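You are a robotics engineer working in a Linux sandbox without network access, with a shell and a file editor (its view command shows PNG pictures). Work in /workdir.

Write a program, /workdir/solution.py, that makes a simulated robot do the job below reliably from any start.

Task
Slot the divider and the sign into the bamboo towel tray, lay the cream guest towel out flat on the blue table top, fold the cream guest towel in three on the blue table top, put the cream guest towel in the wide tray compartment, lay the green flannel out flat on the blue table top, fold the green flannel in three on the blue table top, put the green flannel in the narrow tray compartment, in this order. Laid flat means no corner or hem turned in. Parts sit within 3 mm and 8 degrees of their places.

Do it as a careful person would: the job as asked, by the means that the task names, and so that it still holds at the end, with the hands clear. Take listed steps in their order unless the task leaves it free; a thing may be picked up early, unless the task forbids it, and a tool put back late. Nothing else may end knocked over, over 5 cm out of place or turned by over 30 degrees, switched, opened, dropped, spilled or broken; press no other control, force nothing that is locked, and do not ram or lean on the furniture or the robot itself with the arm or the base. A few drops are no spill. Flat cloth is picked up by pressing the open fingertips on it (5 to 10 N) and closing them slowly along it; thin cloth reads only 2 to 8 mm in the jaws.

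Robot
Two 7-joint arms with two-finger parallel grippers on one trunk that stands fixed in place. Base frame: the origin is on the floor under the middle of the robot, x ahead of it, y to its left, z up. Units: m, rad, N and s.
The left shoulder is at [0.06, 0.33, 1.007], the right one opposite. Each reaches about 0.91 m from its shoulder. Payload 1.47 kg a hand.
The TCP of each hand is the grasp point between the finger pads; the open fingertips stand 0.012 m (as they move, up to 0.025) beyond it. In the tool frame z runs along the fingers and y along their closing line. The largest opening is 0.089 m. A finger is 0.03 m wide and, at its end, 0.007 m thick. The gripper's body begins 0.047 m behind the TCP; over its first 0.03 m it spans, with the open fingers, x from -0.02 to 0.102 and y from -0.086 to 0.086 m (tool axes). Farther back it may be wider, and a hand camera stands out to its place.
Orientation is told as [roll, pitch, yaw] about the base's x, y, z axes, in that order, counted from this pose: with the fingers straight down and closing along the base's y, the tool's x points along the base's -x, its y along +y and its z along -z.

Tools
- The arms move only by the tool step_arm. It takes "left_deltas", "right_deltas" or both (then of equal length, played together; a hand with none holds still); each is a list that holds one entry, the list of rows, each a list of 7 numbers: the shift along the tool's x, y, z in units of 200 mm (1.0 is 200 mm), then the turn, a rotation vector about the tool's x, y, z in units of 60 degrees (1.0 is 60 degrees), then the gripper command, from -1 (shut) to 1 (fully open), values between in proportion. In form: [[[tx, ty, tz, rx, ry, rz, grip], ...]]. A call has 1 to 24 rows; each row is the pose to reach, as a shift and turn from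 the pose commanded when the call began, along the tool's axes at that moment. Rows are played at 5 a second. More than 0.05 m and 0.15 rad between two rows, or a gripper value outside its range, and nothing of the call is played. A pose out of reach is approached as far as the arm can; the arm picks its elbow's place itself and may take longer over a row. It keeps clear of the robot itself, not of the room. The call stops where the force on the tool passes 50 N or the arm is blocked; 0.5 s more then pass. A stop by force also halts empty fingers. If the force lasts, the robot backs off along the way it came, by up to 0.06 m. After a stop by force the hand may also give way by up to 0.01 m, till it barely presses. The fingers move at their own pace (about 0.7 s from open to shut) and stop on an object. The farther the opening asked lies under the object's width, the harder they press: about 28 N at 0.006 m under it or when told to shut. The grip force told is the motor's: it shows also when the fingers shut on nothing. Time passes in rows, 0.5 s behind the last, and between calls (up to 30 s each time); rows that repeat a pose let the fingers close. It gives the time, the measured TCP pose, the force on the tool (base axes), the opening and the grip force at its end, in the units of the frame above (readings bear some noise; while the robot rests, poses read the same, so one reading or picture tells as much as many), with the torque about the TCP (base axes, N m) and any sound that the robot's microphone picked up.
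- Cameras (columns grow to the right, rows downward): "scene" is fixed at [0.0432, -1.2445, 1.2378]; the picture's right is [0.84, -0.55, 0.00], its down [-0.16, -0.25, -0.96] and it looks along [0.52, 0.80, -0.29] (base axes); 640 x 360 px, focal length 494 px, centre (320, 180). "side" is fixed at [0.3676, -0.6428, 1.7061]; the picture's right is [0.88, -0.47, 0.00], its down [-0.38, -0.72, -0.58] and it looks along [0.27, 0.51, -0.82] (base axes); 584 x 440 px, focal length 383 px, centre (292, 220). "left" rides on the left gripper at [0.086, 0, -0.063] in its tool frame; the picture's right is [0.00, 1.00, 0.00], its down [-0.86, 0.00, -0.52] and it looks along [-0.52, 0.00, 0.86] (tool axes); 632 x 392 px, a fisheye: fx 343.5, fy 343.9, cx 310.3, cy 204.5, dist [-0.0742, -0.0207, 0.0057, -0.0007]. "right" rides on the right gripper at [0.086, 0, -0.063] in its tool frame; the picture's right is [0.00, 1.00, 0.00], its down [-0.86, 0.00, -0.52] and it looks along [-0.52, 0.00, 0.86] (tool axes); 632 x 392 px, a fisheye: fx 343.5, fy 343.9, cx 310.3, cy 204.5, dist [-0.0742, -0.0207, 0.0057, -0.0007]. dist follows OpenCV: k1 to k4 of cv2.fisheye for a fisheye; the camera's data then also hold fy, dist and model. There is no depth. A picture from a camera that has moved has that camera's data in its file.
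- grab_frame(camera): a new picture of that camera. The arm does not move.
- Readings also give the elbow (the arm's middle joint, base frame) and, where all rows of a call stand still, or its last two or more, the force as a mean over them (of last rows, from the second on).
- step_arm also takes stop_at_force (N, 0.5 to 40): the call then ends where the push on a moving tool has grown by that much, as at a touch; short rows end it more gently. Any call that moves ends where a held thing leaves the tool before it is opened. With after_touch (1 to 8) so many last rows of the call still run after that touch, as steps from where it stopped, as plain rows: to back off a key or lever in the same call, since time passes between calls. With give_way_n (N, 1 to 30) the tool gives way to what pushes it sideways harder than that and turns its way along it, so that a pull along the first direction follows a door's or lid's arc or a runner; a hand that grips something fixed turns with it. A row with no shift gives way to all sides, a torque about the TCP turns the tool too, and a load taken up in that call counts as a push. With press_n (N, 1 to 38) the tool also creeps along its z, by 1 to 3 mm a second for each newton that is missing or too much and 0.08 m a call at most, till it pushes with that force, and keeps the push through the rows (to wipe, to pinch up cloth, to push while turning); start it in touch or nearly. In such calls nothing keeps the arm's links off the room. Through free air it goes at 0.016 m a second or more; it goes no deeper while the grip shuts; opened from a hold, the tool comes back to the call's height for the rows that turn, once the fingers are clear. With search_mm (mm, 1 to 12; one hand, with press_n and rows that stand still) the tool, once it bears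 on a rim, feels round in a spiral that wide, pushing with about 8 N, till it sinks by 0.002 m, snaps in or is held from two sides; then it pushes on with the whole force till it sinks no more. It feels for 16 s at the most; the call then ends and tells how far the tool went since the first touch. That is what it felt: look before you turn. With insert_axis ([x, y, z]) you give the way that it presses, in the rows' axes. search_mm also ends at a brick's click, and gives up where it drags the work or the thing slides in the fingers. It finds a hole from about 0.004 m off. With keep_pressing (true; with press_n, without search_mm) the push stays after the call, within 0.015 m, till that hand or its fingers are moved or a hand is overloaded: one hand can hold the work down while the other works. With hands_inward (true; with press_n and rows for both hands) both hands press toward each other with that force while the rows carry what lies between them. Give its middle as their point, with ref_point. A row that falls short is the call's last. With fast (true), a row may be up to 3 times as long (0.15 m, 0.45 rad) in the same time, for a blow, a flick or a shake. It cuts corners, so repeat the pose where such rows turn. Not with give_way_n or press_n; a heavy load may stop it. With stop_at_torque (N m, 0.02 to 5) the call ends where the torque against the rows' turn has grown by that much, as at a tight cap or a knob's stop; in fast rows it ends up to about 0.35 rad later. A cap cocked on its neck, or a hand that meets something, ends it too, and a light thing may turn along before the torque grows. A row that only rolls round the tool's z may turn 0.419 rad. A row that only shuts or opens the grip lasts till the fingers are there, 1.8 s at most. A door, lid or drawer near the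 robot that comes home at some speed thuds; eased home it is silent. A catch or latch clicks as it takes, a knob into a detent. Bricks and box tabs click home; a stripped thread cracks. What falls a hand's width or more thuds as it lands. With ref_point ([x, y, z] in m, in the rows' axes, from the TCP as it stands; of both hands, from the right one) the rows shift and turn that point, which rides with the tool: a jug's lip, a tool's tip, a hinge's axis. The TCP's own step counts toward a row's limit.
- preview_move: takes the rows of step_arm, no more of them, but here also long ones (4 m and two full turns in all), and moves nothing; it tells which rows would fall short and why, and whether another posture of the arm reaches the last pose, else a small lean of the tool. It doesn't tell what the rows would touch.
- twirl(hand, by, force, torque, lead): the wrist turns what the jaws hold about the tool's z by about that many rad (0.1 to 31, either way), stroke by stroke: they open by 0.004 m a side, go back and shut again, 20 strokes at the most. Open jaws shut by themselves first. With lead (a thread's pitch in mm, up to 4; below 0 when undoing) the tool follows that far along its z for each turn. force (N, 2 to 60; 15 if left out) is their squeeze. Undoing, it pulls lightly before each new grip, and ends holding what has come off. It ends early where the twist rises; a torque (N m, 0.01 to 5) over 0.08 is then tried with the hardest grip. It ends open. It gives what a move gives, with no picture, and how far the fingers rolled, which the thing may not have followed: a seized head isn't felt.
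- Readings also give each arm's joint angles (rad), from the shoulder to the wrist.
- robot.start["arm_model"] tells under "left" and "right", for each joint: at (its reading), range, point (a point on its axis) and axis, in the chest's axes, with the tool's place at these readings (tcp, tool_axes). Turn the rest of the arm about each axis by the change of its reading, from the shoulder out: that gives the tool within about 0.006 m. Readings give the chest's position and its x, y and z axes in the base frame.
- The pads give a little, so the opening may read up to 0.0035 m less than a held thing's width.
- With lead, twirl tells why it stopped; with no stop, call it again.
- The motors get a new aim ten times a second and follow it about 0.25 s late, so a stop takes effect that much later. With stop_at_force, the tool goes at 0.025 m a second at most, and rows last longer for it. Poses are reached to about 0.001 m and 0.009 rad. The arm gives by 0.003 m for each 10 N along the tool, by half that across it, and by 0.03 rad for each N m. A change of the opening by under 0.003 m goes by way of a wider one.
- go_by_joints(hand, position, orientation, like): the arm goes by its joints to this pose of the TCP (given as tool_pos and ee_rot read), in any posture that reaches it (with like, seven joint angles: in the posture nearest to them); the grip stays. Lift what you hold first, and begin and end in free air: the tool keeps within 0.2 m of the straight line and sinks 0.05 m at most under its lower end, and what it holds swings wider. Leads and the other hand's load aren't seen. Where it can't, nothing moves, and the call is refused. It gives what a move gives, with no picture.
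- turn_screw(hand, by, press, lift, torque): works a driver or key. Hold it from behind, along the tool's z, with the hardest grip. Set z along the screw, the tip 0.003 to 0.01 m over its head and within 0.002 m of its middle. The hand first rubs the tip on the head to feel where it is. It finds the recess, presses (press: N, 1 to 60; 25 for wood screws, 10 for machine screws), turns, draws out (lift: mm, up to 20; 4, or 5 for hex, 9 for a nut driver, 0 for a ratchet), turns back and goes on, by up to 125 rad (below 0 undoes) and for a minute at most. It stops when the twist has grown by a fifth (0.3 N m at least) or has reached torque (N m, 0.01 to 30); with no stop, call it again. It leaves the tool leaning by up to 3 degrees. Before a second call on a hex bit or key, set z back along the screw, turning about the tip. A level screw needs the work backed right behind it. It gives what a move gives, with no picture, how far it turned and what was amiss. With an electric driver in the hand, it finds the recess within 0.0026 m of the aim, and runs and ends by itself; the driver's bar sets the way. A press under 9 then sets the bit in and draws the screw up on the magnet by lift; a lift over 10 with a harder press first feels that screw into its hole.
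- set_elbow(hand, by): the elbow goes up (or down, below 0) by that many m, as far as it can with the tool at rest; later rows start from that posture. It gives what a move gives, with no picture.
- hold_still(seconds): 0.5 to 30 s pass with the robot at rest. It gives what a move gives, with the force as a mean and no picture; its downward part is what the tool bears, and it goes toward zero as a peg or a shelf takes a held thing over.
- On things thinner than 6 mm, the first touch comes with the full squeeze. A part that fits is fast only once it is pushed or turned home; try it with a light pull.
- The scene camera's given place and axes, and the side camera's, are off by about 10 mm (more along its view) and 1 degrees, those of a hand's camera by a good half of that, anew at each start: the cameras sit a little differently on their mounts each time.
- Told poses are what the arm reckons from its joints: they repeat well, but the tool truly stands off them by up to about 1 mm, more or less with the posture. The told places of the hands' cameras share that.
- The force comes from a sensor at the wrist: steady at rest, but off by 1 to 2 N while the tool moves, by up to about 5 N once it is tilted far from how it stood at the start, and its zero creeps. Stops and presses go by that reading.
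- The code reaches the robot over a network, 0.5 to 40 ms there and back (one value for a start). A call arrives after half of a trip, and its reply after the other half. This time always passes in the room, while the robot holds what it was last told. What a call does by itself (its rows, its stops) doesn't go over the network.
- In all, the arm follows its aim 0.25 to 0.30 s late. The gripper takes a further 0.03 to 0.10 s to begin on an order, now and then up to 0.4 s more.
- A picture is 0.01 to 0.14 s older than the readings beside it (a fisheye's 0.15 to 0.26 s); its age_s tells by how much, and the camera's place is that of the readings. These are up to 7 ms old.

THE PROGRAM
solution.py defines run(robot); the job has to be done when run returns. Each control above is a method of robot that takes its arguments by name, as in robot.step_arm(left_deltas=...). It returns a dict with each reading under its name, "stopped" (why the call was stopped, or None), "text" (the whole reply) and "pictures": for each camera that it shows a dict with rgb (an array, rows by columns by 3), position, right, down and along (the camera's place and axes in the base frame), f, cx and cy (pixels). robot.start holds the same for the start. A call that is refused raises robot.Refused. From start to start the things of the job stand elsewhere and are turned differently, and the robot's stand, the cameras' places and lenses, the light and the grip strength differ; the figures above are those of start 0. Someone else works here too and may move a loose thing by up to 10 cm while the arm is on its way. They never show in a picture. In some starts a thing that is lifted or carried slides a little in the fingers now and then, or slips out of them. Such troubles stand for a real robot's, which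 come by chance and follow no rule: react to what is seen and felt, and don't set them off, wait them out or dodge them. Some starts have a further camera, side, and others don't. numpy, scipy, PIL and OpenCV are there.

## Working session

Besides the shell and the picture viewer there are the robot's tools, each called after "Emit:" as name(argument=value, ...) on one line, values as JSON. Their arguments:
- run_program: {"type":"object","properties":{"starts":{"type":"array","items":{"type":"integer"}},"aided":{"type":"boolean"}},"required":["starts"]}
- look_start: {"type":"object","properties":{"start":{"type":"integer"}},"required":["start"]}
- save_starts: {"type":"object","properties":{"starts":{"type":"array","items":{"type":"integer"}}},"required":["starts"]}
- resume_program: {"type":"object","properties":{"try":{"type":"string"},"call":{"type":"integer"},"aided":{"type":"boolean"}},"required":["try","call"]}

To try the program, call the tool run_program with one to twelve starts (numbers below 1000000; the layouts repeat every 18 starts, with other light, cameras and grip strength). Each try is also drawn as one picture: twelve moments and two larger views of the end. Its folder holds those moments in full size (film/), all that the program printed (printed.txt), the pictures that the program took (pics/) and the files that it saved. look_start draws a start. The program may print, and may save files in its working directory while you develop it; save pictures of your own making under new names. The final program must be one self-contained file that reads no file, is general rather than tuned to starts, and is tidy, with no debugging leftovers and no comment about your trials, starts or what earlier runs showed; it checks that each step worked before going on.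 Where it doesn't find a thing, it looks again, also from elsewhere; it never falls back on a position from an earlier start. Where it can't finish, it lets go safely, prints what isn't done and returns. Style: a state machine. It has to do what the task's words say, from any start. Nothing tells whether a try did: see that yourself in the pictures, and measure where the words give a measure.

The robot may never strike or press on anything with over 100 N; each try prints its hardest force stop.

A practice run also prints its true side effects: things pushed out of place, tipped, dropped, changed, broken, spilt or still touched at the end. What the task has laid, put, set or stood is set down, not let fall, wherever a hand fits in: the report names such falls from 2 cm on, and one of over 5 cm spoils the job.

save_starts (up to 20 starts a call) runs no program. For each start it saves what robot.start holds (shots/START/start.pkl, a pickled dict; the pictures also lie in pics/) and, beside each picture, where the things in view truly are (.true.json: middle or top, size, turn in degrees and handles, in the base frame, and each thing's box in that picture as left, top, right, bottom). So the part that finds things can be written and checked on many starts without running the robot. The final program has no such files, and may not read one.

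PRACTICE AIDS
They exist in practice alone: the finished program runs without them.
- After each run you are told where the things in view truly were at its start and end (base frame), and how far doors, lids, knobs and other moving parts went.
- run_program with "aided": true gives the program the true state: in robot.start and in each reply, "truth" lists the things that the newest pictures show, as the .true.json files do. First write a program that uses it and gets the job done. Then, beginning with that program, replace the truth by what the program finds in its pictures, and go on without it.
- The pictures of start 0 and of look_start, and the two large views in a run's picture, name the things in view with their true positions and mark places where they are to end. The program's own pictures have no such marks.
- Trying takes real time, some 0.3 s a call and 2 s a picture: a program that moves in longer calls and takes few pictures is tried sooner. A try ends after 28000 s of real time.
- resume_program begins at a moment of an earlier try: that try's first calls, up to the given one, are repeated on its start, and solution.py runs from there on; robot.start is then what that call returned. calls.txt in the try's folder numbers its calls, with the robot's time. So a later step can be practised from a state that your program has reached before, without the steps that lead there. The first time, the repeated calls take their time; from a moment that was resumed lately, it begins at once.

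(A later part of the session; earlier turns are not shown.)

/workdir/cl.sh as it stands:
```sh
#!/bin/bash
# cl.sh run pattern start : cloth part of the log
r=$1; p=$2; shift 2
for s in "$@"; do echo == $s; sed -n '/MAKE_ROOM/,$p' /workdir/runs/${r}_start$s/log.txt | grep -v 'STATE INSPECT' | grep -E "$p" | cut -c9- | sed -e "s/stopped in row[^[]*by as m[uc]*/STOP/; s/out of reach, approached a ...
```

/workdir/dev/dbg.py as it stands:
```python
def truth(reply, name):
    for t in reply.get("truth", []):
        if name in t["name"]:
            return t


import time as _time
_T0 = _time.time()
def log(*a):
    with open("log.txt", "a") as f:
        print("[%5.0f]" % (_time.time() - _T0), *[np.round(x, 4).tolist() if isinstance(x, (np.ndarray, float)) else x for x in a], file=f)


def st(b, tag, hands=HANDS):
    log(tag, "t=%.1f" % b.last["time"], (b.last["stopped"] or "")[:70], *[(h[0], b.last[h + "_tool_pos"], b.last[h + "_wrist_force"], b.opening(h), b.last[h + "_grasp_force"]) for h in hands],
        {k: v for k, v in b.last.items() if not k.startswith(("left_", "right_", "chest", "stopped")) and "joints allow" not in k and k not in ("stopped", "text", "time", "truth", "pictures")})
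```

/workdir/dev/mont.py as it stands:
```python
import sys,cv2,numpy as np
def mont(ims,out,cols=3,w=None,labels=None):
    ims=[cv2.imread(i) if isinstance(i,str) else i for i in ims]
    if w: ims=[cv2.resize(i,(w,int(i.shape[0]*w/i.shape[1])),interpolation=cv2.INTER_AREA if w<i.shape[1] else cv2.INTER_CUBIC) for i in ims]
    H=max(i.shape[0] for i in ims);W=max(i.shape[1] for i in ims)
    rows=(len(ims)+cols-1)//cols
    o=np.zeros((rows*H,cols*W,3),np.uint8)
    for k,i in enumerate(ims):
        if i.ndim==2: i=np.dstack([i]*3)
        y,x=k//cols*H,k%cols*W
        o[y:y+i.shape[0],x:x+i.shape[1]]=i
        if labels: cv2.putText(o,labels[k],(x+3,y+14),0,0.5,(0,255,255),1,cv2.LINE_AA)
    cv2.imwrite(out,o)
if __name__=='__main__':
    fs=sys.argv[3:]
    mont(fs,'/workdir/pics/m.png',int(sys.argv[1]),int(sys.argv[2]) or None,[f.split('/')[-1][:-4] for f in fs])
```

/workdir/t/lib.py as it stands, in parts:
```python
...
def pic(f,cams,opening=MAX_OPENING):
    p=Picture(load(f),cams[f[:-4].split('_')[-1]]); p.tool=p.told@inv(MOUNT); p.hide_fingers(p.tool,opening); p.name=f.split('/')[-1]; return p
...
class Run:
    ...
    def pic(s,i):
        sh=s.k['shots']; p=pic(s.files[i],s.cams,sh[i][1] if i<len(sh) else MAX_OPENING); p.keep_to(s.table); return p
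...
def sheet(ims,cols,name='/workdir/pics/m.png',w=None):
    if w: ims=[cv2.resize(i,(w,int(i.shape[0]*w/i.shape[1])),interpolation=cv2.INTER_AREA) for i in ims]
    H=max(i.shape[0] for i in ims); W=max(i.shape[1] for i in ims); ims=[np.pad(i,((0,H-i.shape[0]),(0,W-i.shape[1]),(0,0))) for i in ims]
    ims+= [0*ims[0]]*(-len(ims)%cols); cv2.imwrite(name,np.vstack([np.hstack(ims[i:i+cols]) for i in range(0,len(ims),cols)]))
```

Emit:
run_program(starts=[0,3,6,8,11,12], aided=true)

```text
start 0: the program ran to its end; ended at 556 s after 364 calls; force stops 0; side effects: none; picture: runs/014_start0/film.png
truly, at the start (base frame, m): dark divider middle [0.717, -0.055, 0.762], turned 65.0 degrees; towel sign middle [0.7, 0.081, 0.78], turned -89.0 degrees; cream guest towel middle [0.789, 0.413, 0.764], its own corners [[0.762, 0.489, 0.743], [0.729, 0.391, 0.743], [0.803, 0.268, 0.743], [0.764, 0.491, 0.793]], 22% lying open; blue table top top [0.77, -0.05, 0.74], turned -90.0 degrees; wide tray compartment top [0.665, -0.358, 0.746], turned -90.0 degrees; green flannel middle [0.569, 0.388, 0.763], its own corners [[0.605, 0.372, 0.743], [0.556, 0.286, 0.749], [0.491, 0.319, 0.748], [0.657, 0.437, 0.755]], 30% lying open; narrow tray compartment top [0.665, -0.519, 0.746], turned -90.0 degrees
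truly, at the end (base frame, m): dark divider middle [0.665, -0.449, 0.768], turned 90.0 degrees; towel sign middle [0.846, -0.367, 0.786], turned -90.0 degrees; cream guest towel middle [0.65, -0.363, 0.76], its own corners [[0.519, -0.413, 0.774], [0.769, -0.38, 0.762], [0.795, -0.291, 0.758], [0.523, -0.3, 0.761]], 33% lying open; blue table top top [0.77, -0.05, 0.74], turned -90.0 degrees; wide tray compartment top [0.665, -0.355, 0.746], turned -90.0 degrees; green flannel middle [0.629, -0.515, 0.759], its own corners [[0.759, -0.556, 0.774], [0.764, -0.497, 0.76], [0.523, -0.47, 0.756], [0.508, -0.529, 0.762]], 32% lying open; narrow tray compartment top [0.665, -0.516, 0.746], turned -90.0 degrees; bamboo towel tray middle [0.679, -0.423, 0.76], turned -90.0 degrees; towel tray leaflet middle [1.002, -0.066, 0.873], turned -92.0 degrees
SLOT_IN: stopped in row 14 (right hand): the held thing left the tool; the commanded pose is now the measured one
SLOT_IN: the sign and its seat are not both in sight

start 3: the program ran to its end; ended at 505 s after 345 calls; force stops 0; side effects: none; picture: runs/014_start3/film.png
truly, at the start (base frame, m): dark divider middle [0.661, 0.114, 0.762], turned -123.0 degrees; towel sign middle [0.711, 0.328, 0.78], turned -129.0 degrees; cream guest towel middle [0.676, 0.612, 0.765], its own corners [[0.664, 0.687, 0.743], [0.606, 0.601, 0.743], [0.663, 0.467, 0.743], [0.655, 0.691, 0.793]], 23% lying open; blue table top top [0.67, 0.15, 0.74], turned -90.0 degrees; wide tray compartment top [0.565, -0.158, 0.746], turned -90.0 degrees; green flannel middle [0.455, 0.505, 0.762], its own corners [[0.492, 0.482, 0.744], [0.429, 0.413, 0.745], [0.365, 0.444, 0.746], [0.548, 0.532, 0.755]], 30% lying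 open; narrow tray compartment top [0.565, -0.319, 0.746], turned -90.0 degrees; bamboo towel tray middle [0.579, -0.225, 0.76], turned -90.0 degrees
truly, at the end (base frame, m): dark divider middle [0.554, -0.25, 0.768], turned 90.0 degrees; towel sign middle [0.736, -0.17, 0.786], turned -90.0 degrees; cream guest towel middle [0.532, -0.145, 0.758], its own corners [[0.406, -0.21, 0.774], [0.668, -0.229, 0.762], [0.672, -0.101, 0.755], [0.419, -0.117, 0.759]], 34% lying open; blue table top top [0.67, 0.15, 0.74], turned -90.0 degrees; wide tray compartment top [0.555, -0.157, 0.746], turned -90.0 degrees; green flannel middle [0.524, -0.306, 0.758], its own corners [[0.398, -0.334, 0.771], [0.653, -0.349, 0.768], [0.66, -0.289, 0.755], [0.404, -0.275, 0.768]], 33% lying open; narrow tray compartment top [0.555, -0.318, 0.746], turned -90.0 degrees; bamboo towel tray middle [0.569, -0.224, 0.76], turned -90.0 degrees; towel tray leaflet middle [0.914, 0.095, 0.873], turned -90.0 degrees

start 6: the program ran to its end; ended at 470 s after 319 calls; force stops 0; side effects: none; picture: runs/014_start6/film.png
truly, at the start (base frame, m): dark divider middle [0.493, -0.42, 0.762], turned -51.0 degrees; towel sign middle [0.571, -0.18, 0.78], turned -72.0 degrees; cream guest towel middle [0.571, 0.1, 0.763], its own corners [[0.569, 0.171, 0.743], [0.505, 0.091, 0.743], [0.546, -0.045, 0.743], [0.555, 0.177, 0.788]], 23% lying open; blue table top top [0.57, -0.35, 0.74], turned -90.0 degrees; wide tray compartment top [0.465, -0.658, 0.746], turned -90.0 degrees; green flannel middle [0.384, -0.011, 0.761], its own corners [[0.426, -0.021, 0.744], [0.391, -0.108, 0.744], [0.322, -0.093, 0.747], [0.463, 0.048, 0.752]], 29% lying open; narrow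 tray compartment top [0.465, -0.819, 0.746], turned -90.0 degrees; bamboo towel tray middle [0.479, -0.725, 0.76], turned -90.0 degrees
truly, at the end (base frame, m): dark divider middle [0.459, -0.751, 0.768], turned -90.0 degrees; towel sign middle [0.641, -0.672, 0.786], turned -90.0 degrees; cream guest towel middle [0.429, -0.675, 0.761], its own corners [[0.567, -0.713, 0.768], [0.305, -0.708, 0.785], [0.313, -0.61, 0.778], [0.567, -0.6, 0.767]], 32% lying open; blue table top top [0.57, -0.35, 0.74], turned -90.0 degrees; wide tray compartment top [0.46, -0.658, 0.746], turned -90.0 degrees; green flannel middle [0.42, -0.826, 0.759], its own corners [[0.305, -0.868, 0.758], [0.299, -0.814, 0.787], [0.55, -0.793, 0.772], [0.548, -0.859, 0.753]], 33% lying open; narrow tray compartment top [0.459, -0.819, 0.746], turned -90.0 degrees; bamboo towel tray middle [0.474, -0.726, 0.76], turned -90.0 degrees; towel tray leaflet middle [0.789, -0.423, 0.873], turned -88.0 degrees

start 8: the program ran to its end; ended at 460 s after 303 calls; force stops 0; side effects: none; picture: runs/014_start8/film.png
truly, at the start (base frame, m): dark divider middle [0.734, -0.227, 0.762], turned 144.0 degrees; towel sign middle [0.8, 0.011, 0.78], turned -72.0 degrees; cream guest towel middle [0.755, 0.245, 0.763], its own corners [[0.761, 0.328, 0.743], [0.688, 0.252, 0.743], [0.706, 0.107, 0.743], [0.764, 0.324, 0.788]], 23% lying open; blue table top top [0.72, -0.2, 0.74], turned -90.0 degrees; wide tray compartment top [0.615, -0.508, 0.746], turned -90.0 degrees; green flannel middle [0.526, 0.2, 0.762], its own corners [[0.565, 0.203, 0.743], [0.561, 0.104, 0.75], [0.495, 0.1, 0.748], [0.568, 0.295, 0.751]], 32% lying open; narrow tray compartment top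 [0.615, -0.669, 0.746], turned -90.0 degrees; bamboo towel tray middle [0.629, -0.575, 0.76], turned -90.0 degrees
truly, at the end (base frame, m): dark divider middle [0.61, -0.6, 0.768], turned 90.0 degrees; towel sign middle [0.791, -0.519, 0.786], turned -90.0 degrees; cream guest towel middle [0.583, -0.5, 0.758], its own corners [[0.714, -0.588, 0.751], [0.453, -0.563, 0.76], [0.454, -0.451, 0.768], [0.723, -0.47, 0.764]], 33% lying open; blue table top top [0.72, -0.2, 0.74], turned -90.0 degrees; wide tray compartment top [0.611, -0.506, 0.746], turned -90.0 degrees; green flannel middle [0.585, -0.673, 0.759], its own corners [[0.481, -0.623, 0.759], [0.482, -0.7, 0.748], [0.708, -0.717, 0.755], [0.714, -0.641, 0.768]], 31% lying open; narrow tray compartment top [0.61, -0.667, 0.746], turned -90.0 degrees; bamboo towel tray middle [0.624, -0.573, 0.76], turned -90.0 degrees; towel tray leaflet middle [0.956, -0.303, 0.873], turned -88.0 degrees

start 11: the program ran to its end; ended at 427 s after 286 calls; force stops 0; side effects: none; picture: runs/014_start11/film.png
truly, at the start (base frame, m): dark divider middle [0.552, -0.02, 0.762], turned 20.0 degrees; towel sign middle [0.574, 0.202, 0.78], turned -59.0 degrees; cream guest towel middle [0.615, 0.402, 0.763], its own corners [[0.618, 0.483, 0.743], [0.547, 0.405, 0.743], [0.56, 0.265, 0.743], [0.617, 0.485, 0.78]], 23% lying open; blue table top top [0.62, 0.0, 0.74], turned -90.0 degrees; wide tray compartment top [0.515, -0.308, 0.746], turned -90.0 degrees; green flannel middle [0.407, 0.434, 0.763], its own corners [[0.451, 0.443, 0.746], [0.446, 0.347, 0.746], [0.384, 0.33, 0.746], [0.453, 0.518, 0.752]], 30% lying open; narrow tray compartment top [0.515, -0.469, 0.746],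 turned -90.0 degrees; bamboo towel tray middle [0.529, -0.375, 0.76], turned -90.0 degrees
truly, at the end (base frame, m): dark divider middle [0.513, -0.4, 0.768], turned -90.0 degrees; towel sign middle [0.693, -0.319, 0.786], turned -90.0 degrees; cream guest towel middle [0.482, -0.307, 0.758], its own corners [[0.616, -0.379, 0.766], [0.356, -0.371, 0.769], [0.356, -0.258, 0.749], [0.614, -0.252, 0.758]], 32% lying open; blue table top top [0.62, 0.0, 0.74], turned -90.0 degrees; wide tray compartment top [0.513, -0.307, 0.746], turned -90.0 degrees; green flannel middle [0.483, -0.476, 0.757], its own corners [[0.617, -0.508, 0.768], [0.356, -0.498, 0.769], [0.357, -0.438, 0.769], [0.616, -0.448, 0.756]], 36% lying open; narrow tray compartment top [0.513, -0.468, 0.746], turned -90.0 degrees; bamboo towel tray middle [0.527, -0.374, 0.76], turned -90.0 degrees; towel tray leaflet middle [0.829, 0.05, 0.873], turned -98.0 degrees

start 12: the program ran to its end; ended at 447 s after 292 calls; force stops 0; side effects: none; picture: runs/014_start12/film.png
truly, at the start (base frame, m): dark divider middle [0.613, -0.244, 0.762], turned -145.0 degrees; towel sign middle [0.69, 0.005, 0.78], turned -105.0 degrees; cream guest towel middle [0.665, 0.202, 0.763], its own corners [[0.668, 0.283, 0.743], [0.597, 0.205, 0.743], [0.61, 0.065, 0.743], [0.667, 0.285, 0.78]], 23% lying open; blue table top top [0.67, -0.2, 0.74], turned -90.0 degrees; wide tray compartment top [0.565, -0.508, 0.746], turned -90.0 degrees; green flannel middle [0.487, 0.152, 0.763], its own corners [[0.524, 0.133, 0.745], [0.467, 0.056, 0.748], [0.415, 0.081, 0.747], [0.577, 0.188, 0.757]], 28% lying open; narrow tray compartment top [0.565, -0.669, 0.746], turned -90.0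 degrees
truly, at the end (base frame, m): dark divider middle [0.559, -0.601, 0.768], turned 90.0 degrees; towel sign middle [0.74, -0.521, 0.786], turned -90.0 degrees; cream guest towel middle [0.526, -0.51, 0.759], its own corners [[0.658, -0.582, 0.758], [0.402, -0.574, 0.773], [0.402, -0.478, 0.779], [0.661, -0.454, 0.758]], 31% lying open; blue table top top [0.67, -0.2, 0.74], turned -90.0 degrees; wide tray compartment top [0.559, -0.508, 0.746], turned -90.0 degrees; green flannel middle [0.525, -0.672, 0.758], its own corners [[0.407, -0.702, 0.753], [0.402, -0.638, 0.776], [0.661, -0.647, 0.772], [0.655, -0.706, 0.756]], 33% lying open; narrow tray compartment top [0.558, -0.669, 0.746], turned -90.0 degrees; bamboo towel tray middle [0.573, -0.576, 0.76], turned -90.0 degrees; towel tray leaflet middle [0.901, -0.291, 0.873], turned -93.0 degrees
```

View /workdir/runs/014_start6/film.png

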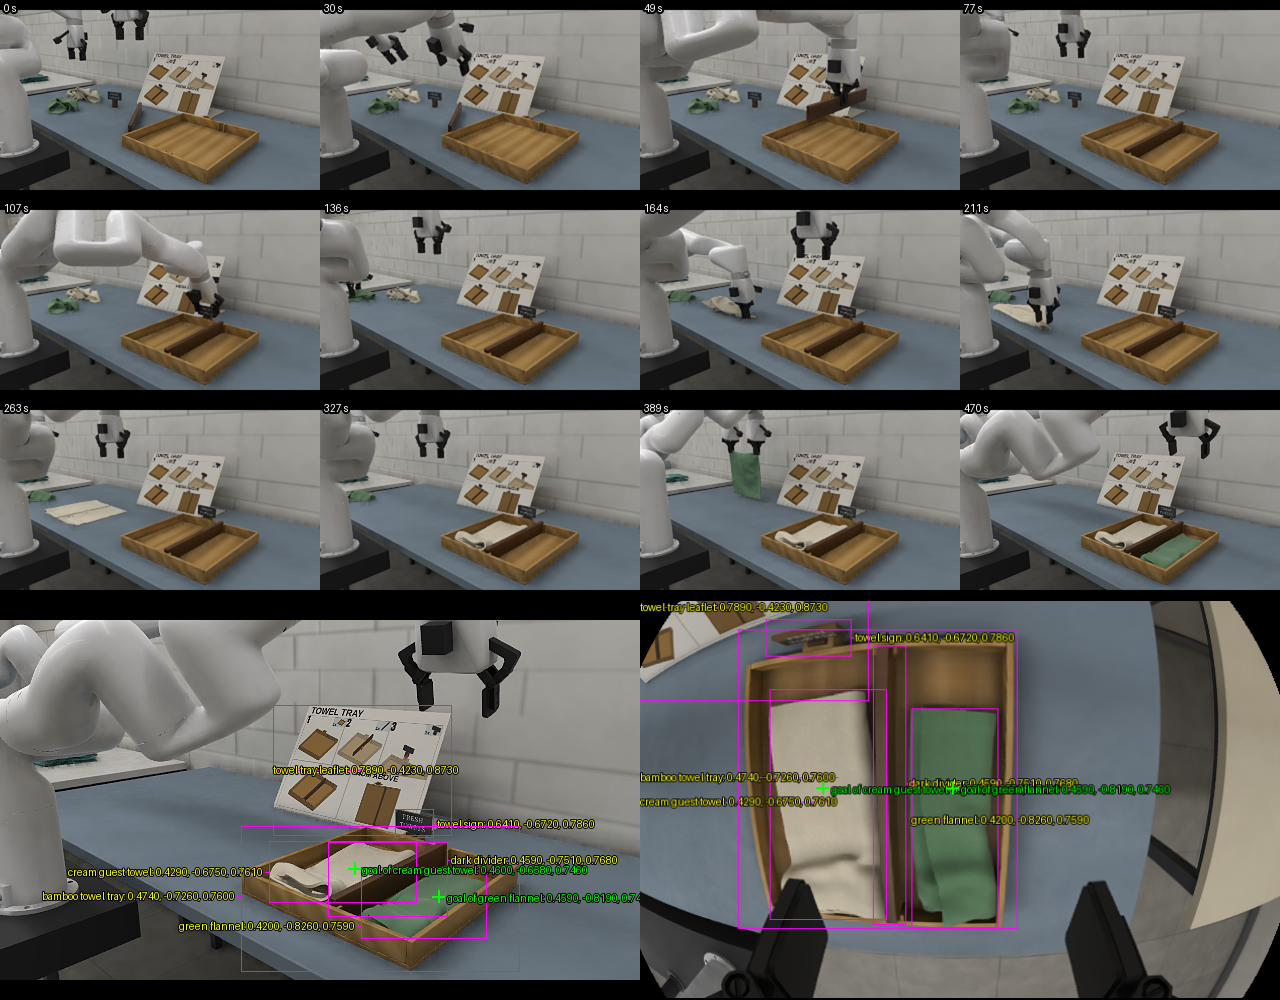

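```bash
cd /workdir && cp -r src src_014 && W=150 ./cl.sh 014 'STATE|^.{8}!|SETB|miss|stowed|unwind|rect' 0 3 6
```

```text
== 0
STATE MAKE_ROOM towel t=162.4
unwind [[-2.066,-.677,2.618,.995,.405,1.105,.62]]
STATE MAKE_ROOM towel t=184.6
unwind [[-1.962,-.777,2.573,.972,.569,.831,.644]]
rect [.1204,.1823] [.2499,.3118] -.3528 [.014,.0206,.1011,.0007] .2112
STATE DRAG_OUT towel t=199.4
rect [.1068,.1929] [.4732,.4181] .4724 [.0133,.0609,.0057,.0703] .4261
STATE SPREAD towel t=224.8
rect [.2027,.2456] [.5122,.2656] -.0105 [.0231,.0014,.0033,.0016] .6121
STATE SPREAD towel t=252.4
rect [.3479,.4056] [.2066,.1746] -.0564 [.0088,.014,.0221,.0133] .6106
STATE SPREAD towel t=281.6
rect [.2813,.2756] [.4174,.4171] -.0141 [.0014,.0047,.0065,.0051] .994
STATE FOLD towel t=314.0
rect [.2835,.2827] [.2687,.2668] -.0473 [.0016,.0035,.0045,.0029] .6485
STATE FOLD towel t=331.0
rect [.2914,.2888] [.1267,.122] -.0626 [.0042,.0039,.0039,.002] .3086
STATE STOW towel t=348.6
miss .023
miss .0167
miss .0071
miss .0026
stowed 1.0434 .0
rect [.1527,.1651] [.134,.1691] -.3172 [.0068,.0484,.0049,.0026] .2935
STATE DRAG_OUT flannel t=404.1
rect [.113,.131] [.1868,.1805] .0895 [.0438,.0038,.0351,.0127] .5417
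STATE SPREAD flannel t=428.5
rect [.1736,.231] [.2783,.269] -.2933 [.0063,.0014,.0057,.0017] .765
STATE SPREAD flannel t=456.8
rect [.2707,.2666] [.2689,.27] .0674 [.0044,.0043,.0048,.004] 1.012
STATE FOLD flannel t=482.8
rect [.2727,.2701] [.1744,.1749] .0599 [.0027,.0061,.0025,.0022] .6634
STATE FOLD flannel t=502.2
rect [.2764,.2742] [.0867,.0933] .0726 [.0042,.0044,.0027,.0033] .3454
STATE STOW flannel t=518.9
miss -.006
stowed 1.0086 .0
STATE CHECK_ALL [] t=549.0
stowed 1.0343 .0001
stowed 1.0147 .0
== 3
STATE MAKE_ROOM towel t=143.3
STATE MAKE_ROOM towel t=164.1
unwind [[-1.707,-.78,2.477,1.082,.761,.613,.675]]
rect [.1075,.1979] [.2087,.2564] -.5168 [.0095,.0314,.0406,.0123] .2186
STATE DRAG_OUT towel t=178.3
unwind [[-1.88,-.469,2.346,1.328,.41,1.18,.469]]
rect [.0744,.2112] [.4114,.3742] .0371 [.0048,.0255,.0196,.0482] .4534
STATE SPREAD towel t=205.3
rect [.2016,.1719] [.3144,.5387] -.5189 [.0101,.0016,.052,.0541] .4939
STATE SPREAD towel t=233.6
rect [.276,.2778] [.4156,.4176] -.0139 [.0025,.0003,.0072,.0057] .99
STATE FOLD towel t=266.9
rect [.2846,.281] [.2755,.2853] -.0315 [.0023,.003,.0053,.0026] .6785
STATE FOLD towel t=284.3
rect [.2849,.2771] [.2812,.2877] -.0336 [.0031,.0044,.0047,.002] .6837
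STATE FOLD towel t=297.3
rect [.2864,.2839] [.1274,.136] -.0177 [.0016,.0012,.0022,.0025] .3223
STATE STOW towel t=314.4
miss .0222
miss .0129
miss .0001
unwind [[-1.88,-.4,2.197,1.475,.464,1.152,.274]]
stowed 1.0668 .0
unwind [[-1.772,-.829,2.524,.986,.691,.66,.721]]
rect [.1439,.1316] [.1377,.1886] -.6219 [.0159,.022,.0021,.0052] .2945
STATE DRAG_OUT flannel t=366.4
unwind [[-1.758,-.335,2.192,1.532,.384,1.117,.387]]
rect [.182,.1797] [.4093,.2848] .8373 [.0543,.0171,.0174,.124] .4952
STATE SPREAD flannel t=391.3
unwind [[.014,.075,.501,1.745,.04,1.035,.49]]
rect [.2694,.2698] [.2665,.2676] -.0122 [.0006,.0064,.0037,.005] 1.0067
STATE FOLD flannel t=428.9
rect [.2727,.2705] [.1741,.1732] -.0112 [.0017,.0057,.0025,.004] .6603
STATE FOLD flannel t=444.7
rect [.2795,.2725] [.0924,.0928] .0017 [.0073,.0018,.0029,.0011] .3579
STATE STOW flannel t=459.6
miss .0207
miss .0171
miss .0054
stowed 1.0645 .0
STATE CHECK_ALL [] t=499.5
stowed 1.0644 .0
stowed 1.0733 .0
== 6
STATE MAKE_ROOM towel t=117.8
STATE MAKE_ROOM towel t=136.7
unwind [[-1.541,-.101,2.41,1.724,.024,1.031,.874]]
rect [.0819,.2065] [.1887,.2478] -.4903 [.0105,.026,.0012,.0232] .2256
STATE DRAG_OUT towel t=147.0
unwind [[-.082,-.326,.499,2.107,.293,1.045,.309]]
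rect [.0976,.1264] [.4396,.3512] -.1279 [.0533,.0049,.0082,.0177] .32
STATE SPREAD towel t=176.8
rect [.1676,.294] [.2662,.1725] -.2598 [.0071,.0357,.0027,.068] .5391
STATE SPREAD towel t=207.0
! t=211.0  ['r',[.2902,-.3537,.8003],[1.0,.3,.5],.0376] ['l',[.473,-.0363,.7896],[.1,.1,.4],.0384] {'right hand OOR': "row 10 (row 10: the arm would m
unwind [[-1.0,-.771,.77,2.232,.787,1.433,-.449]]
rect [.2743,.2805] [.419,.4185] .0077 [.0004,.0013,.0051,.0052] .9969
STATE FOLD towel t=241.9
unwind [[-.162,-.447,.222,2.21,.305,1.145,-.044]]
rect [.2776,.2875] [.2733,.269] -.0088 [.0028,.0046,.0021,.0007] .6574
STATE FOLD towel t=262.7
rect [.2912,.2869] [.1282,.1282] .0102 [.0043,.001,.0051,.0008] .3182
STATE STOW towel t=277.9
miss -.0254
miss -.0091
miss -.003
stowed 1.0298 .0
unwind [[-1.6,-.126,2.44,1.714,.047,1.03,.838]]
rect [.1767,.1177] [.0828,.2223] -.6168 [.0003,.0155,.0406,.002] .2695
STATE DRAG_OUT flannel t=327.4
rect [.0753,.1772] [.2785,.1672] -.9478 [.0135,.0251,.0204,.0072] .3274
STATE SPREAD flannel t=347.6
rect [.2221,.0828] [.2657,.2786] .4892 [.0176,.0057,.0216,.0005] .5842
STATE SPREAD flannel t=373.2
rect [.2664,.2701] [.2677,.2693] -.0278 [.0019,.0038,.0036,.0034] 1.0097
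STATE FOLD flannel t=398.0
rect [.2673,.2713] [.1742,.178] -.0321 [.0038,.0015,.0023,.0027] .6651
STATE FOLD flannel t=414.0
rect [.2737,.2748] [.0959,.0951] -.0558 [.0027,.0052,.0036,.0014] .3662
STATE STOW flannel t=429.7
miss -.0041
stowed 1.0019 .0
STATE CHECK_ALL [] t=463.4
stowed .9783 .0
stowed 1.0012 .0
```

```bash
cd /workdir && W=150 ./cl.sh 014 'STATE|^.{8}!|SETB|miss|stowed' 8 11 12; W=400 ./cl.sh 014 '^.{8}!|  q' 6;  W=230 ./cl.sh 014 'peek|miss|laid in' 0 6
```

```text
== 8
STATE MAKE_ROOM towel t=105.6
STATE MAKE_ROOM towel t=127.9
STATE DRAG_OUT towel t=141.3
STATE SPREAD towel t=164.9
STATE SPREAD towel t=198.4
STATE FOLD towel t=232.3
STATE FOLD towel t=248.1
STATE STOW towel t=265.4
miss -.0031
stowed 1.0347 .0001
STATE DRAG_OUT flannel t=308.3
STATE SPREAD flannel t=330.7
STATE SPREAD flannel t=357.9
STATE FOLD flannel t=388.1
STATE FOLD flannel t=405.7
STATE STOW flannel t=422.1
miss -.0065
stowed .9595 .0
STATE CHECK_ALL [] t=453.8
stowed 1.022 .0001
stowed .9554 .0
== 11
STATE MAKE_ROOM towel t=109.9
STATE MAKE_ROOM towel t=132.8
STATE DRAG_OUT towel t=147.1
STATE SPREAD towel t=176.8
STATE SPREAD towel t=205.3
STATE FOLD towel t=234.4
STATE FOLD towel t=249.9
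STATE STOW towel t=267.2
miss -.0033
stowed 1.0244 .0
STATE DRAG_OUT flannel t=306.6
STATE SPREAD flannel t=328.8
STATE FOLD flannel t=352.6
STATE FOLD flannel t=369.2
STATE STOW flannel t=390.1
miss -.0066
stowed 1.0376 .0
STATE CHECK_ALL [] t=419.0
stowed 1.0146 .0
stowed 1.0578 .0
== 12
STATE MAKE_ROOM towel t=119.8
STATE MAKE_ROOM towel t=143.6
STATE DRAG_OUT towel t=155.6
STATE SPREAD towel t=185.4
STATE FOLD towel t=216.3
STATE FOLD towel t=233.7
STATE STOW towel t=252.1
miss -.0121
miss -.0042
stowed 1.0199 .0
STATE DRAG_OUT flannel t=298.1
STATE SPREAD flannel t=318.8
STATE SPREAD flannel t=352.7
STATE FOLD flannel t=378.2
STATE FOLD flannel t=393.3
STATE STOW flannel t=409.3
miss -.0031
stowed 1.0463 .0
STATE CHECK_ALL [] t=438.7
stowed 1.0133 .0
stowed 1.0463 .0
== 6
! t=211.0  ['r',[.2902,-.3537,.8003],[1.0,.3,.5],.0376] ['l',[.473,-.0363,.7896],[.1,.1,.4],.0384] {'right hand OOR': "row 10 (row 10: the arm would meet the robot's body; short by .009 m and .0 rad)"}
  q [[-2.712,.621,2.419,3.037,-.634,.703,-.099],[-.26,1.094,1.279,1.799,-1.138,1.22,-.771]] [[[.2908,-.3544,.794],-2.7204,[.0,.0]],[[.4724,-.0376,.794],.9829,[.0,.0]]]
== 0
peek above [.7432,-.3548,1.0802] [[.734,-.384,1.075],[.78,-.385,.807],[.77,-.267,.827],[.712,-.317,1.066]] [.752,-.356,.946]
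miss .023
peek half [.6323,-.356,.9149] [[.617,-.389,.91],[.768,-.35,.761],[.781,-.271,.761],[.6,-.316,.906]] [.673,-.353,.807]
peek above [.7421,-.3755,1.0802] [[.732,-.402,1.073],[.772,-.402,.805],[.779,-.287,.827],[.717,-.332,1.063]] [.751,-.374,.945]
miss .0167
peek half [.6321,-.3601,.9149] [[.612,-.392,.908],[.77,-.362,.759],[.785,-.271,.763],[.607,-.314,.907]] [.675,-.357,.807]
peek above [.7398,-.3904,1.0802] [[.727,-.415,1.071],[.759,-.413,.804],[.774,-.303,.827],[.72,-.343,1.064]] [.746,-.388,.945]
miss .0071
peek half [.6316,-.3631,.9149] [[.61,-.393,.906],[.768,-.377,.757],[.79,-.281,.755],[.613,-.313,.905]] [.676,-.362,.806]
peek above [.7385,-.3967,1.0802] [[.726,-.42,1.069],[.759,-.417,.804],[.78,-.308,.828],[.723,-.347,1.064]] [.746,-.394,.945]
miss .0026
peek half [.6314,-.3644,.9149] [[.609,-.395,.906],[.771,-.383,.757],[.796,-.29,.755],[.617,-.312,.905]] [.677,-.365,.807]
laid in t=389.8  ['r',[.599,-.3609,.7862],[-.9,-1.0,10.3],.0081] 
peek above [.7413,-.5149,1.0683] [[.78,-.583,.835],[.786,-.519,.815],[.727,-.484,1.042],[.738,-.538,1.057]] [.754,-.525,.948]
miss -.006
peek half [.638,-.5159,.9081] [[.77,-.557,.773],[.772,-.501,.759],[.619,-.483,.89],[.632,-.539,.897]] [.672,-.517,.807]
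laid in t=541.7  ['r',[.6031,-.5186,.79],[-1.0,1.7,11.4],.0099] 
== 6
peek above [.5376,-.6611,1.0802] [[.597,-.7,.841],[.511,-.677,1.078],[.525,-.599,1.071],[.564,-.629,.817]] [.54,-.674,.957]
miss -.0254
peek half [.4267,-.6598,.9149] [[.563,-.723,.772],[.399,-.676,.912],[.415,-.599,.905],[.575,-.625,.767]] [.462,-.678,.813]
peek above [.5363,-.6382,1.0802] [[.592,-.677,.838],[.511,-.658,1.078],[.516,-.579,1.074],[.566,-.609,.82]] [.537,-.651,.957]
miss -.0091
peek half [.4265,-.6552,.9149] [[.566,-.718,.767],[.4,-.675,.912],[.406,-.597,.908],[.57,-.604,.765]] [.462,-.669,.812]
peek above [.5351,-.63,1.0802] [[.591,-.675,.835],[.51,-.653,1.077],[.511,-.573,1.074],[.561,-.601,.818]] [.536,-.644,.957]
miss -.003
peek half [.4262,-.6536,.9149] [[.568,-.712,.767],[.4,-.677,.912],[.402,-.597,.909],[.567,-.598,.767]] [.462,-.667,.812]
laid in t=312.2  ['r',[.3896,-.6608,.7912],[-1.5,1.3,6.4],.0097] 
peek above [.5357,-.8219,1.0683] [[.516,-.861,1.052],[.527,-.805,1.043],[.567,-.804,.83],[.565,-.873,.826]] [.541,-.835,.953]
miss -.0041
peek half [.4324,-.8211,.9081] [[.41,-.858,.89],[.42,-.801,.887],[.561,-.798,.772],[.549,-.864,.753]] [.463,-.823,.81]
laid in t=454.1  ['r',[.3939,-.8247,.7918],[.6,-.5,9.4],.0131] 
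```

```bash
cd /workdir && ls runs/014_start6 runs/014_start6/film; ls runs/014_start6/pics | tail -5; cat t/lib.py
```

```text
runs/014_start6:
calls.txt
film
film.png
keep.json
log.txt
o01.jpg
o02.jpg
o03.jpg
o04.jpg
o05.jpg
o06.jpg
o07.jpg
o08.jpg
o09.jpg
o10.jpg
o11.jpg
o12.jpg
o13.jpg
o14.jpg
o15.jpg
o16.jpg
pics
printed.txt
solution.py

runs/014_start6/film:
00_0s.png
01_30s.png
02_49s.png
03_77s.png
04_107s.png
05_136s.png
06_164s.png
07_211s.png
08_263s.png
09_327s.png
10_389s.png
11_470s.png
354_right.png
356_left.json
356_left.png
357_right.json
357_right.png
import sys,time,pickle,json,glob,os; sys.path.insert(0,'/workdir/dev')
from mont import mont
for _f in sorted(glob.glob('/workdir/src/[a-z]_*.py')): exec(compile(open(_f).read(),_f,'exec'))
exec(open('/workdir/src/dbg.py').read())
VERB=[True]
def log(*a):
    if VERB[0]: print('   ',*[_r(x) for x in a])
np.set_printoptions(suppress=True,linewidth=200)
def load(f):
    d=json.load(open(f[:-4]+'.json')); d['rgb']=cv2.imread(f)[...,::-1].copy(); return d
def tr(s):
    T={}
    for f in glob.glob(f'/workdir/shots/{s}/pics/*.true.json'):
        for t in json.load(open(f))['things']: T[t['name']]=t
    return T
_a=math.atan2(.5165,.8563); MOUNT=frame(CAMERA_PLACE); MOUNT[:3,:3]=np.array([[0,1,0],[-math.cos(_a),0,-math.sin(_a)],[-math.sin(_a),0,math.cos(_a)]]).T
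def pic(f,cams,opening=MAX_OPENING):
    p=Picture(load(f),cams[f[:-4].split('_')[-1]]); p.tool=p.told@inv(MOUNT); p.hide_fingers(p.tool,opening); p.name=f.split('/')[-1]; return p
def overlay(p):
    im=p.rgb[...,::-1].copy()
    for c,col in (('table',(255,0,0)),('bamboo',(0,200,255)),('cream',(255,255,255)),('green',(0,255,0)),('dark',(0,0,255))):
        m=p.mask(c); im[m]=im[m]*0.5+np.array(col)*0.5
    for c in cv2.findContours(p.clear,cv2.RETR_LIST,1)[0]: cv2.drawContours(im,[c],0,(255,0,255),1)
    return im
def draw(im,p,boxes,place,col=(0,255,255),k=1):
    for b in boxes:
        C=np.array(list(itertools.product(*b.T)))
        for i,j in itertools.combinations(range(8),2):
            if (C[i]!=C[j]).sum()==1:
                uv=p.project(moved(place,np.linspace(C[i],C[j],12))); cv2.polylines(im,[(((uv+.5)*k-.5)*16).astype(np.int32)],False,col,1,cv2.LINE_AA,4)
class Run:
    def __init__(s,name):
        s.dir='/workdir/runs/'+name; k=s.k=json.load(open(s.dir+'/keep.json')); s.cams={h:Camera() for h in HANDS}
        for h in HANDS: s.cams[h].mount=np.array(k['mounts'][h]); s.cams[h].blue=np.array(k['blue'][h])
        t=s.table=Table.__new__(Table); t.low,t.high,t.leaflet=(np.array(k[n]) for n in ('low','high','leaflet')); t.middle=(t.low+t.high)/2; t.cells=grid(t.low,t.high,t.CELL)
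        s.tray=np.array(k['tray']); s.files=[f for f in sorted(glob.glob(s.dir+'/pics/*.png')) if ('left' in f or 'right' in f) and '/000_' not in f]
    def pic(s,i):
        sh=s.k['shots']; p=pic(s.files[i],s.cams,sh[i][1] if i<len(sh) else MAX_OPENING); p.keep_to(s.table); return p
    def pics(s,i,n=4): return [s.pic(j) for j in range(i,i+n)]
    def truth(s,i):
        T={}
        f=s.files[i][:-4]+'.true.json'
        return {t['name']:t for t in json.load(open(f))['things']} if os.path.exists(f) else None
def sheet(ims,cols,name='/workdir/pics/m.png',w=None):
    if w: ims=[cv2.resize(i,(w,int(i.shape[0]*w/i.shape[1])),interpolation=cv2.INTER_AREA) for i in ims]
    H=max(i.shape[0] for i in ims); W=max(i.shape[1] for i in ims); ims=[np.pad(i,((0,H-i.shape[0]),(0,W-i.shape[1]),(0,0))) for i in ims]
    ims+= [0*ims[0]]*(-len(ims)%cols); cv2.imwrite(name,np.vstack([np.hstack(ims[i:i+cols]) for i in range(0,len(ims),cols)]))
```

```bash
cd /workdir && cat > t/ends.py <<'E'
import sys,cv2,numpy as np,glob
run=sys.argv[1]; ims=[]
for d in ([f'/workdir/runs/{run}_start{s}' for s in sys.argv[2:]] or sorted(glob.glob(f'/workdir/runs/{run}_start*'))):
    a=cv2.imread(sorted(glob.glob(d+'/pics/*_right.png'))[-1])[:, 100:532]
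    b=cv2.imread(sorted(glob.glob(d+'/pics/*_left.png'))[-2])[:, 100:532]
    im=np.vstack([a[:330],b[:330]]); cv2.putText(im,d.split('/')[-1],(5,15),0,.5,(0,255,255),1,16); ims.append(im)
ims+=[0*ims[0]]*(-len(ims)%3)
cv2.imwrite('/workdir/pics/m.png',np.vstack([np.hstack(ims[i:i+3]) for i in range(0,len(ims),3)]))
E
python3 t/ends.py 014
```

```text
(no output)
```

View /workdir/pics/m.png

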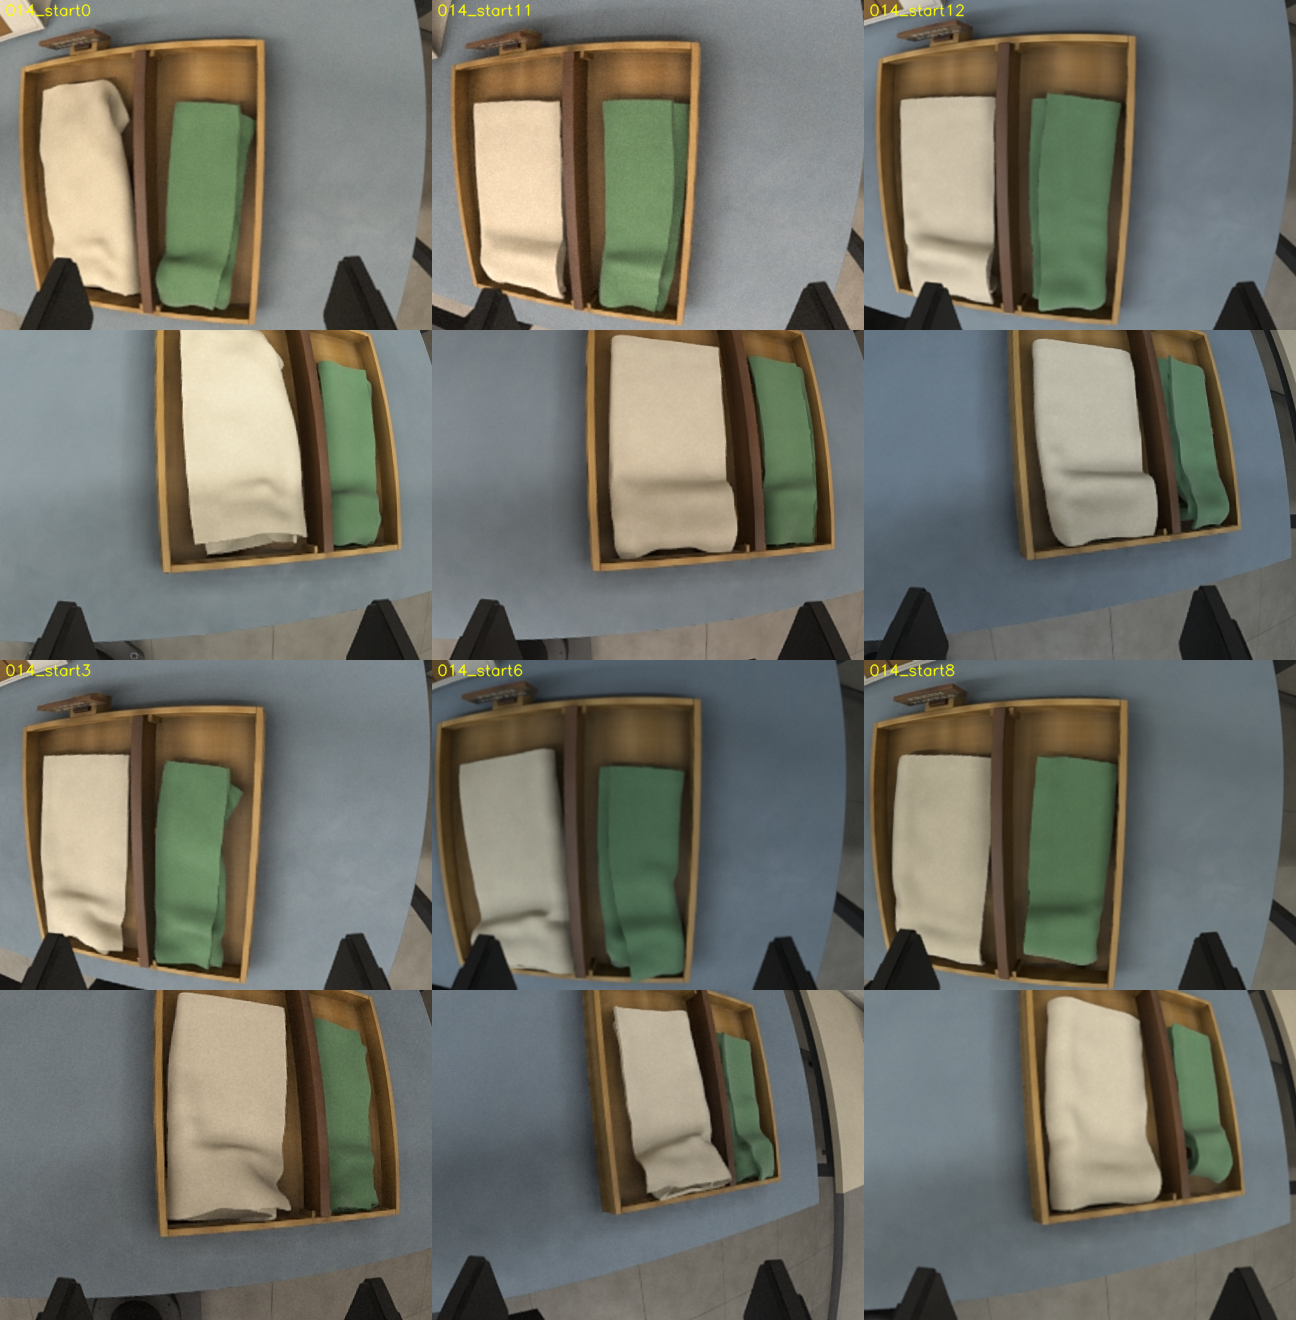

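```bash
cd /workdir && cat > /tmp/a.py <<'E'
import sys; sys.path.insert(0,'/workdir/t')
from lib import *
ims=[]
for s in (0,3,6,8,11,12):
    r=Run(f'014_start{s}'); sh=r.k['shots']; first=r.k['obs'][0]['shot']
    idx=[i for i in range(first,len(sh)) if sh[i][1]<0.02 and sh[i-1][1]>0.02]
    for i in idx:
        for j in (i,i+1):
            p=r.pic(j); ims.append(p.rgb[:, 100:532,::-1].copy())
sheet(ims,6,w=240)
E
python3 /tmp/a.py
```

```text
(no output)
```

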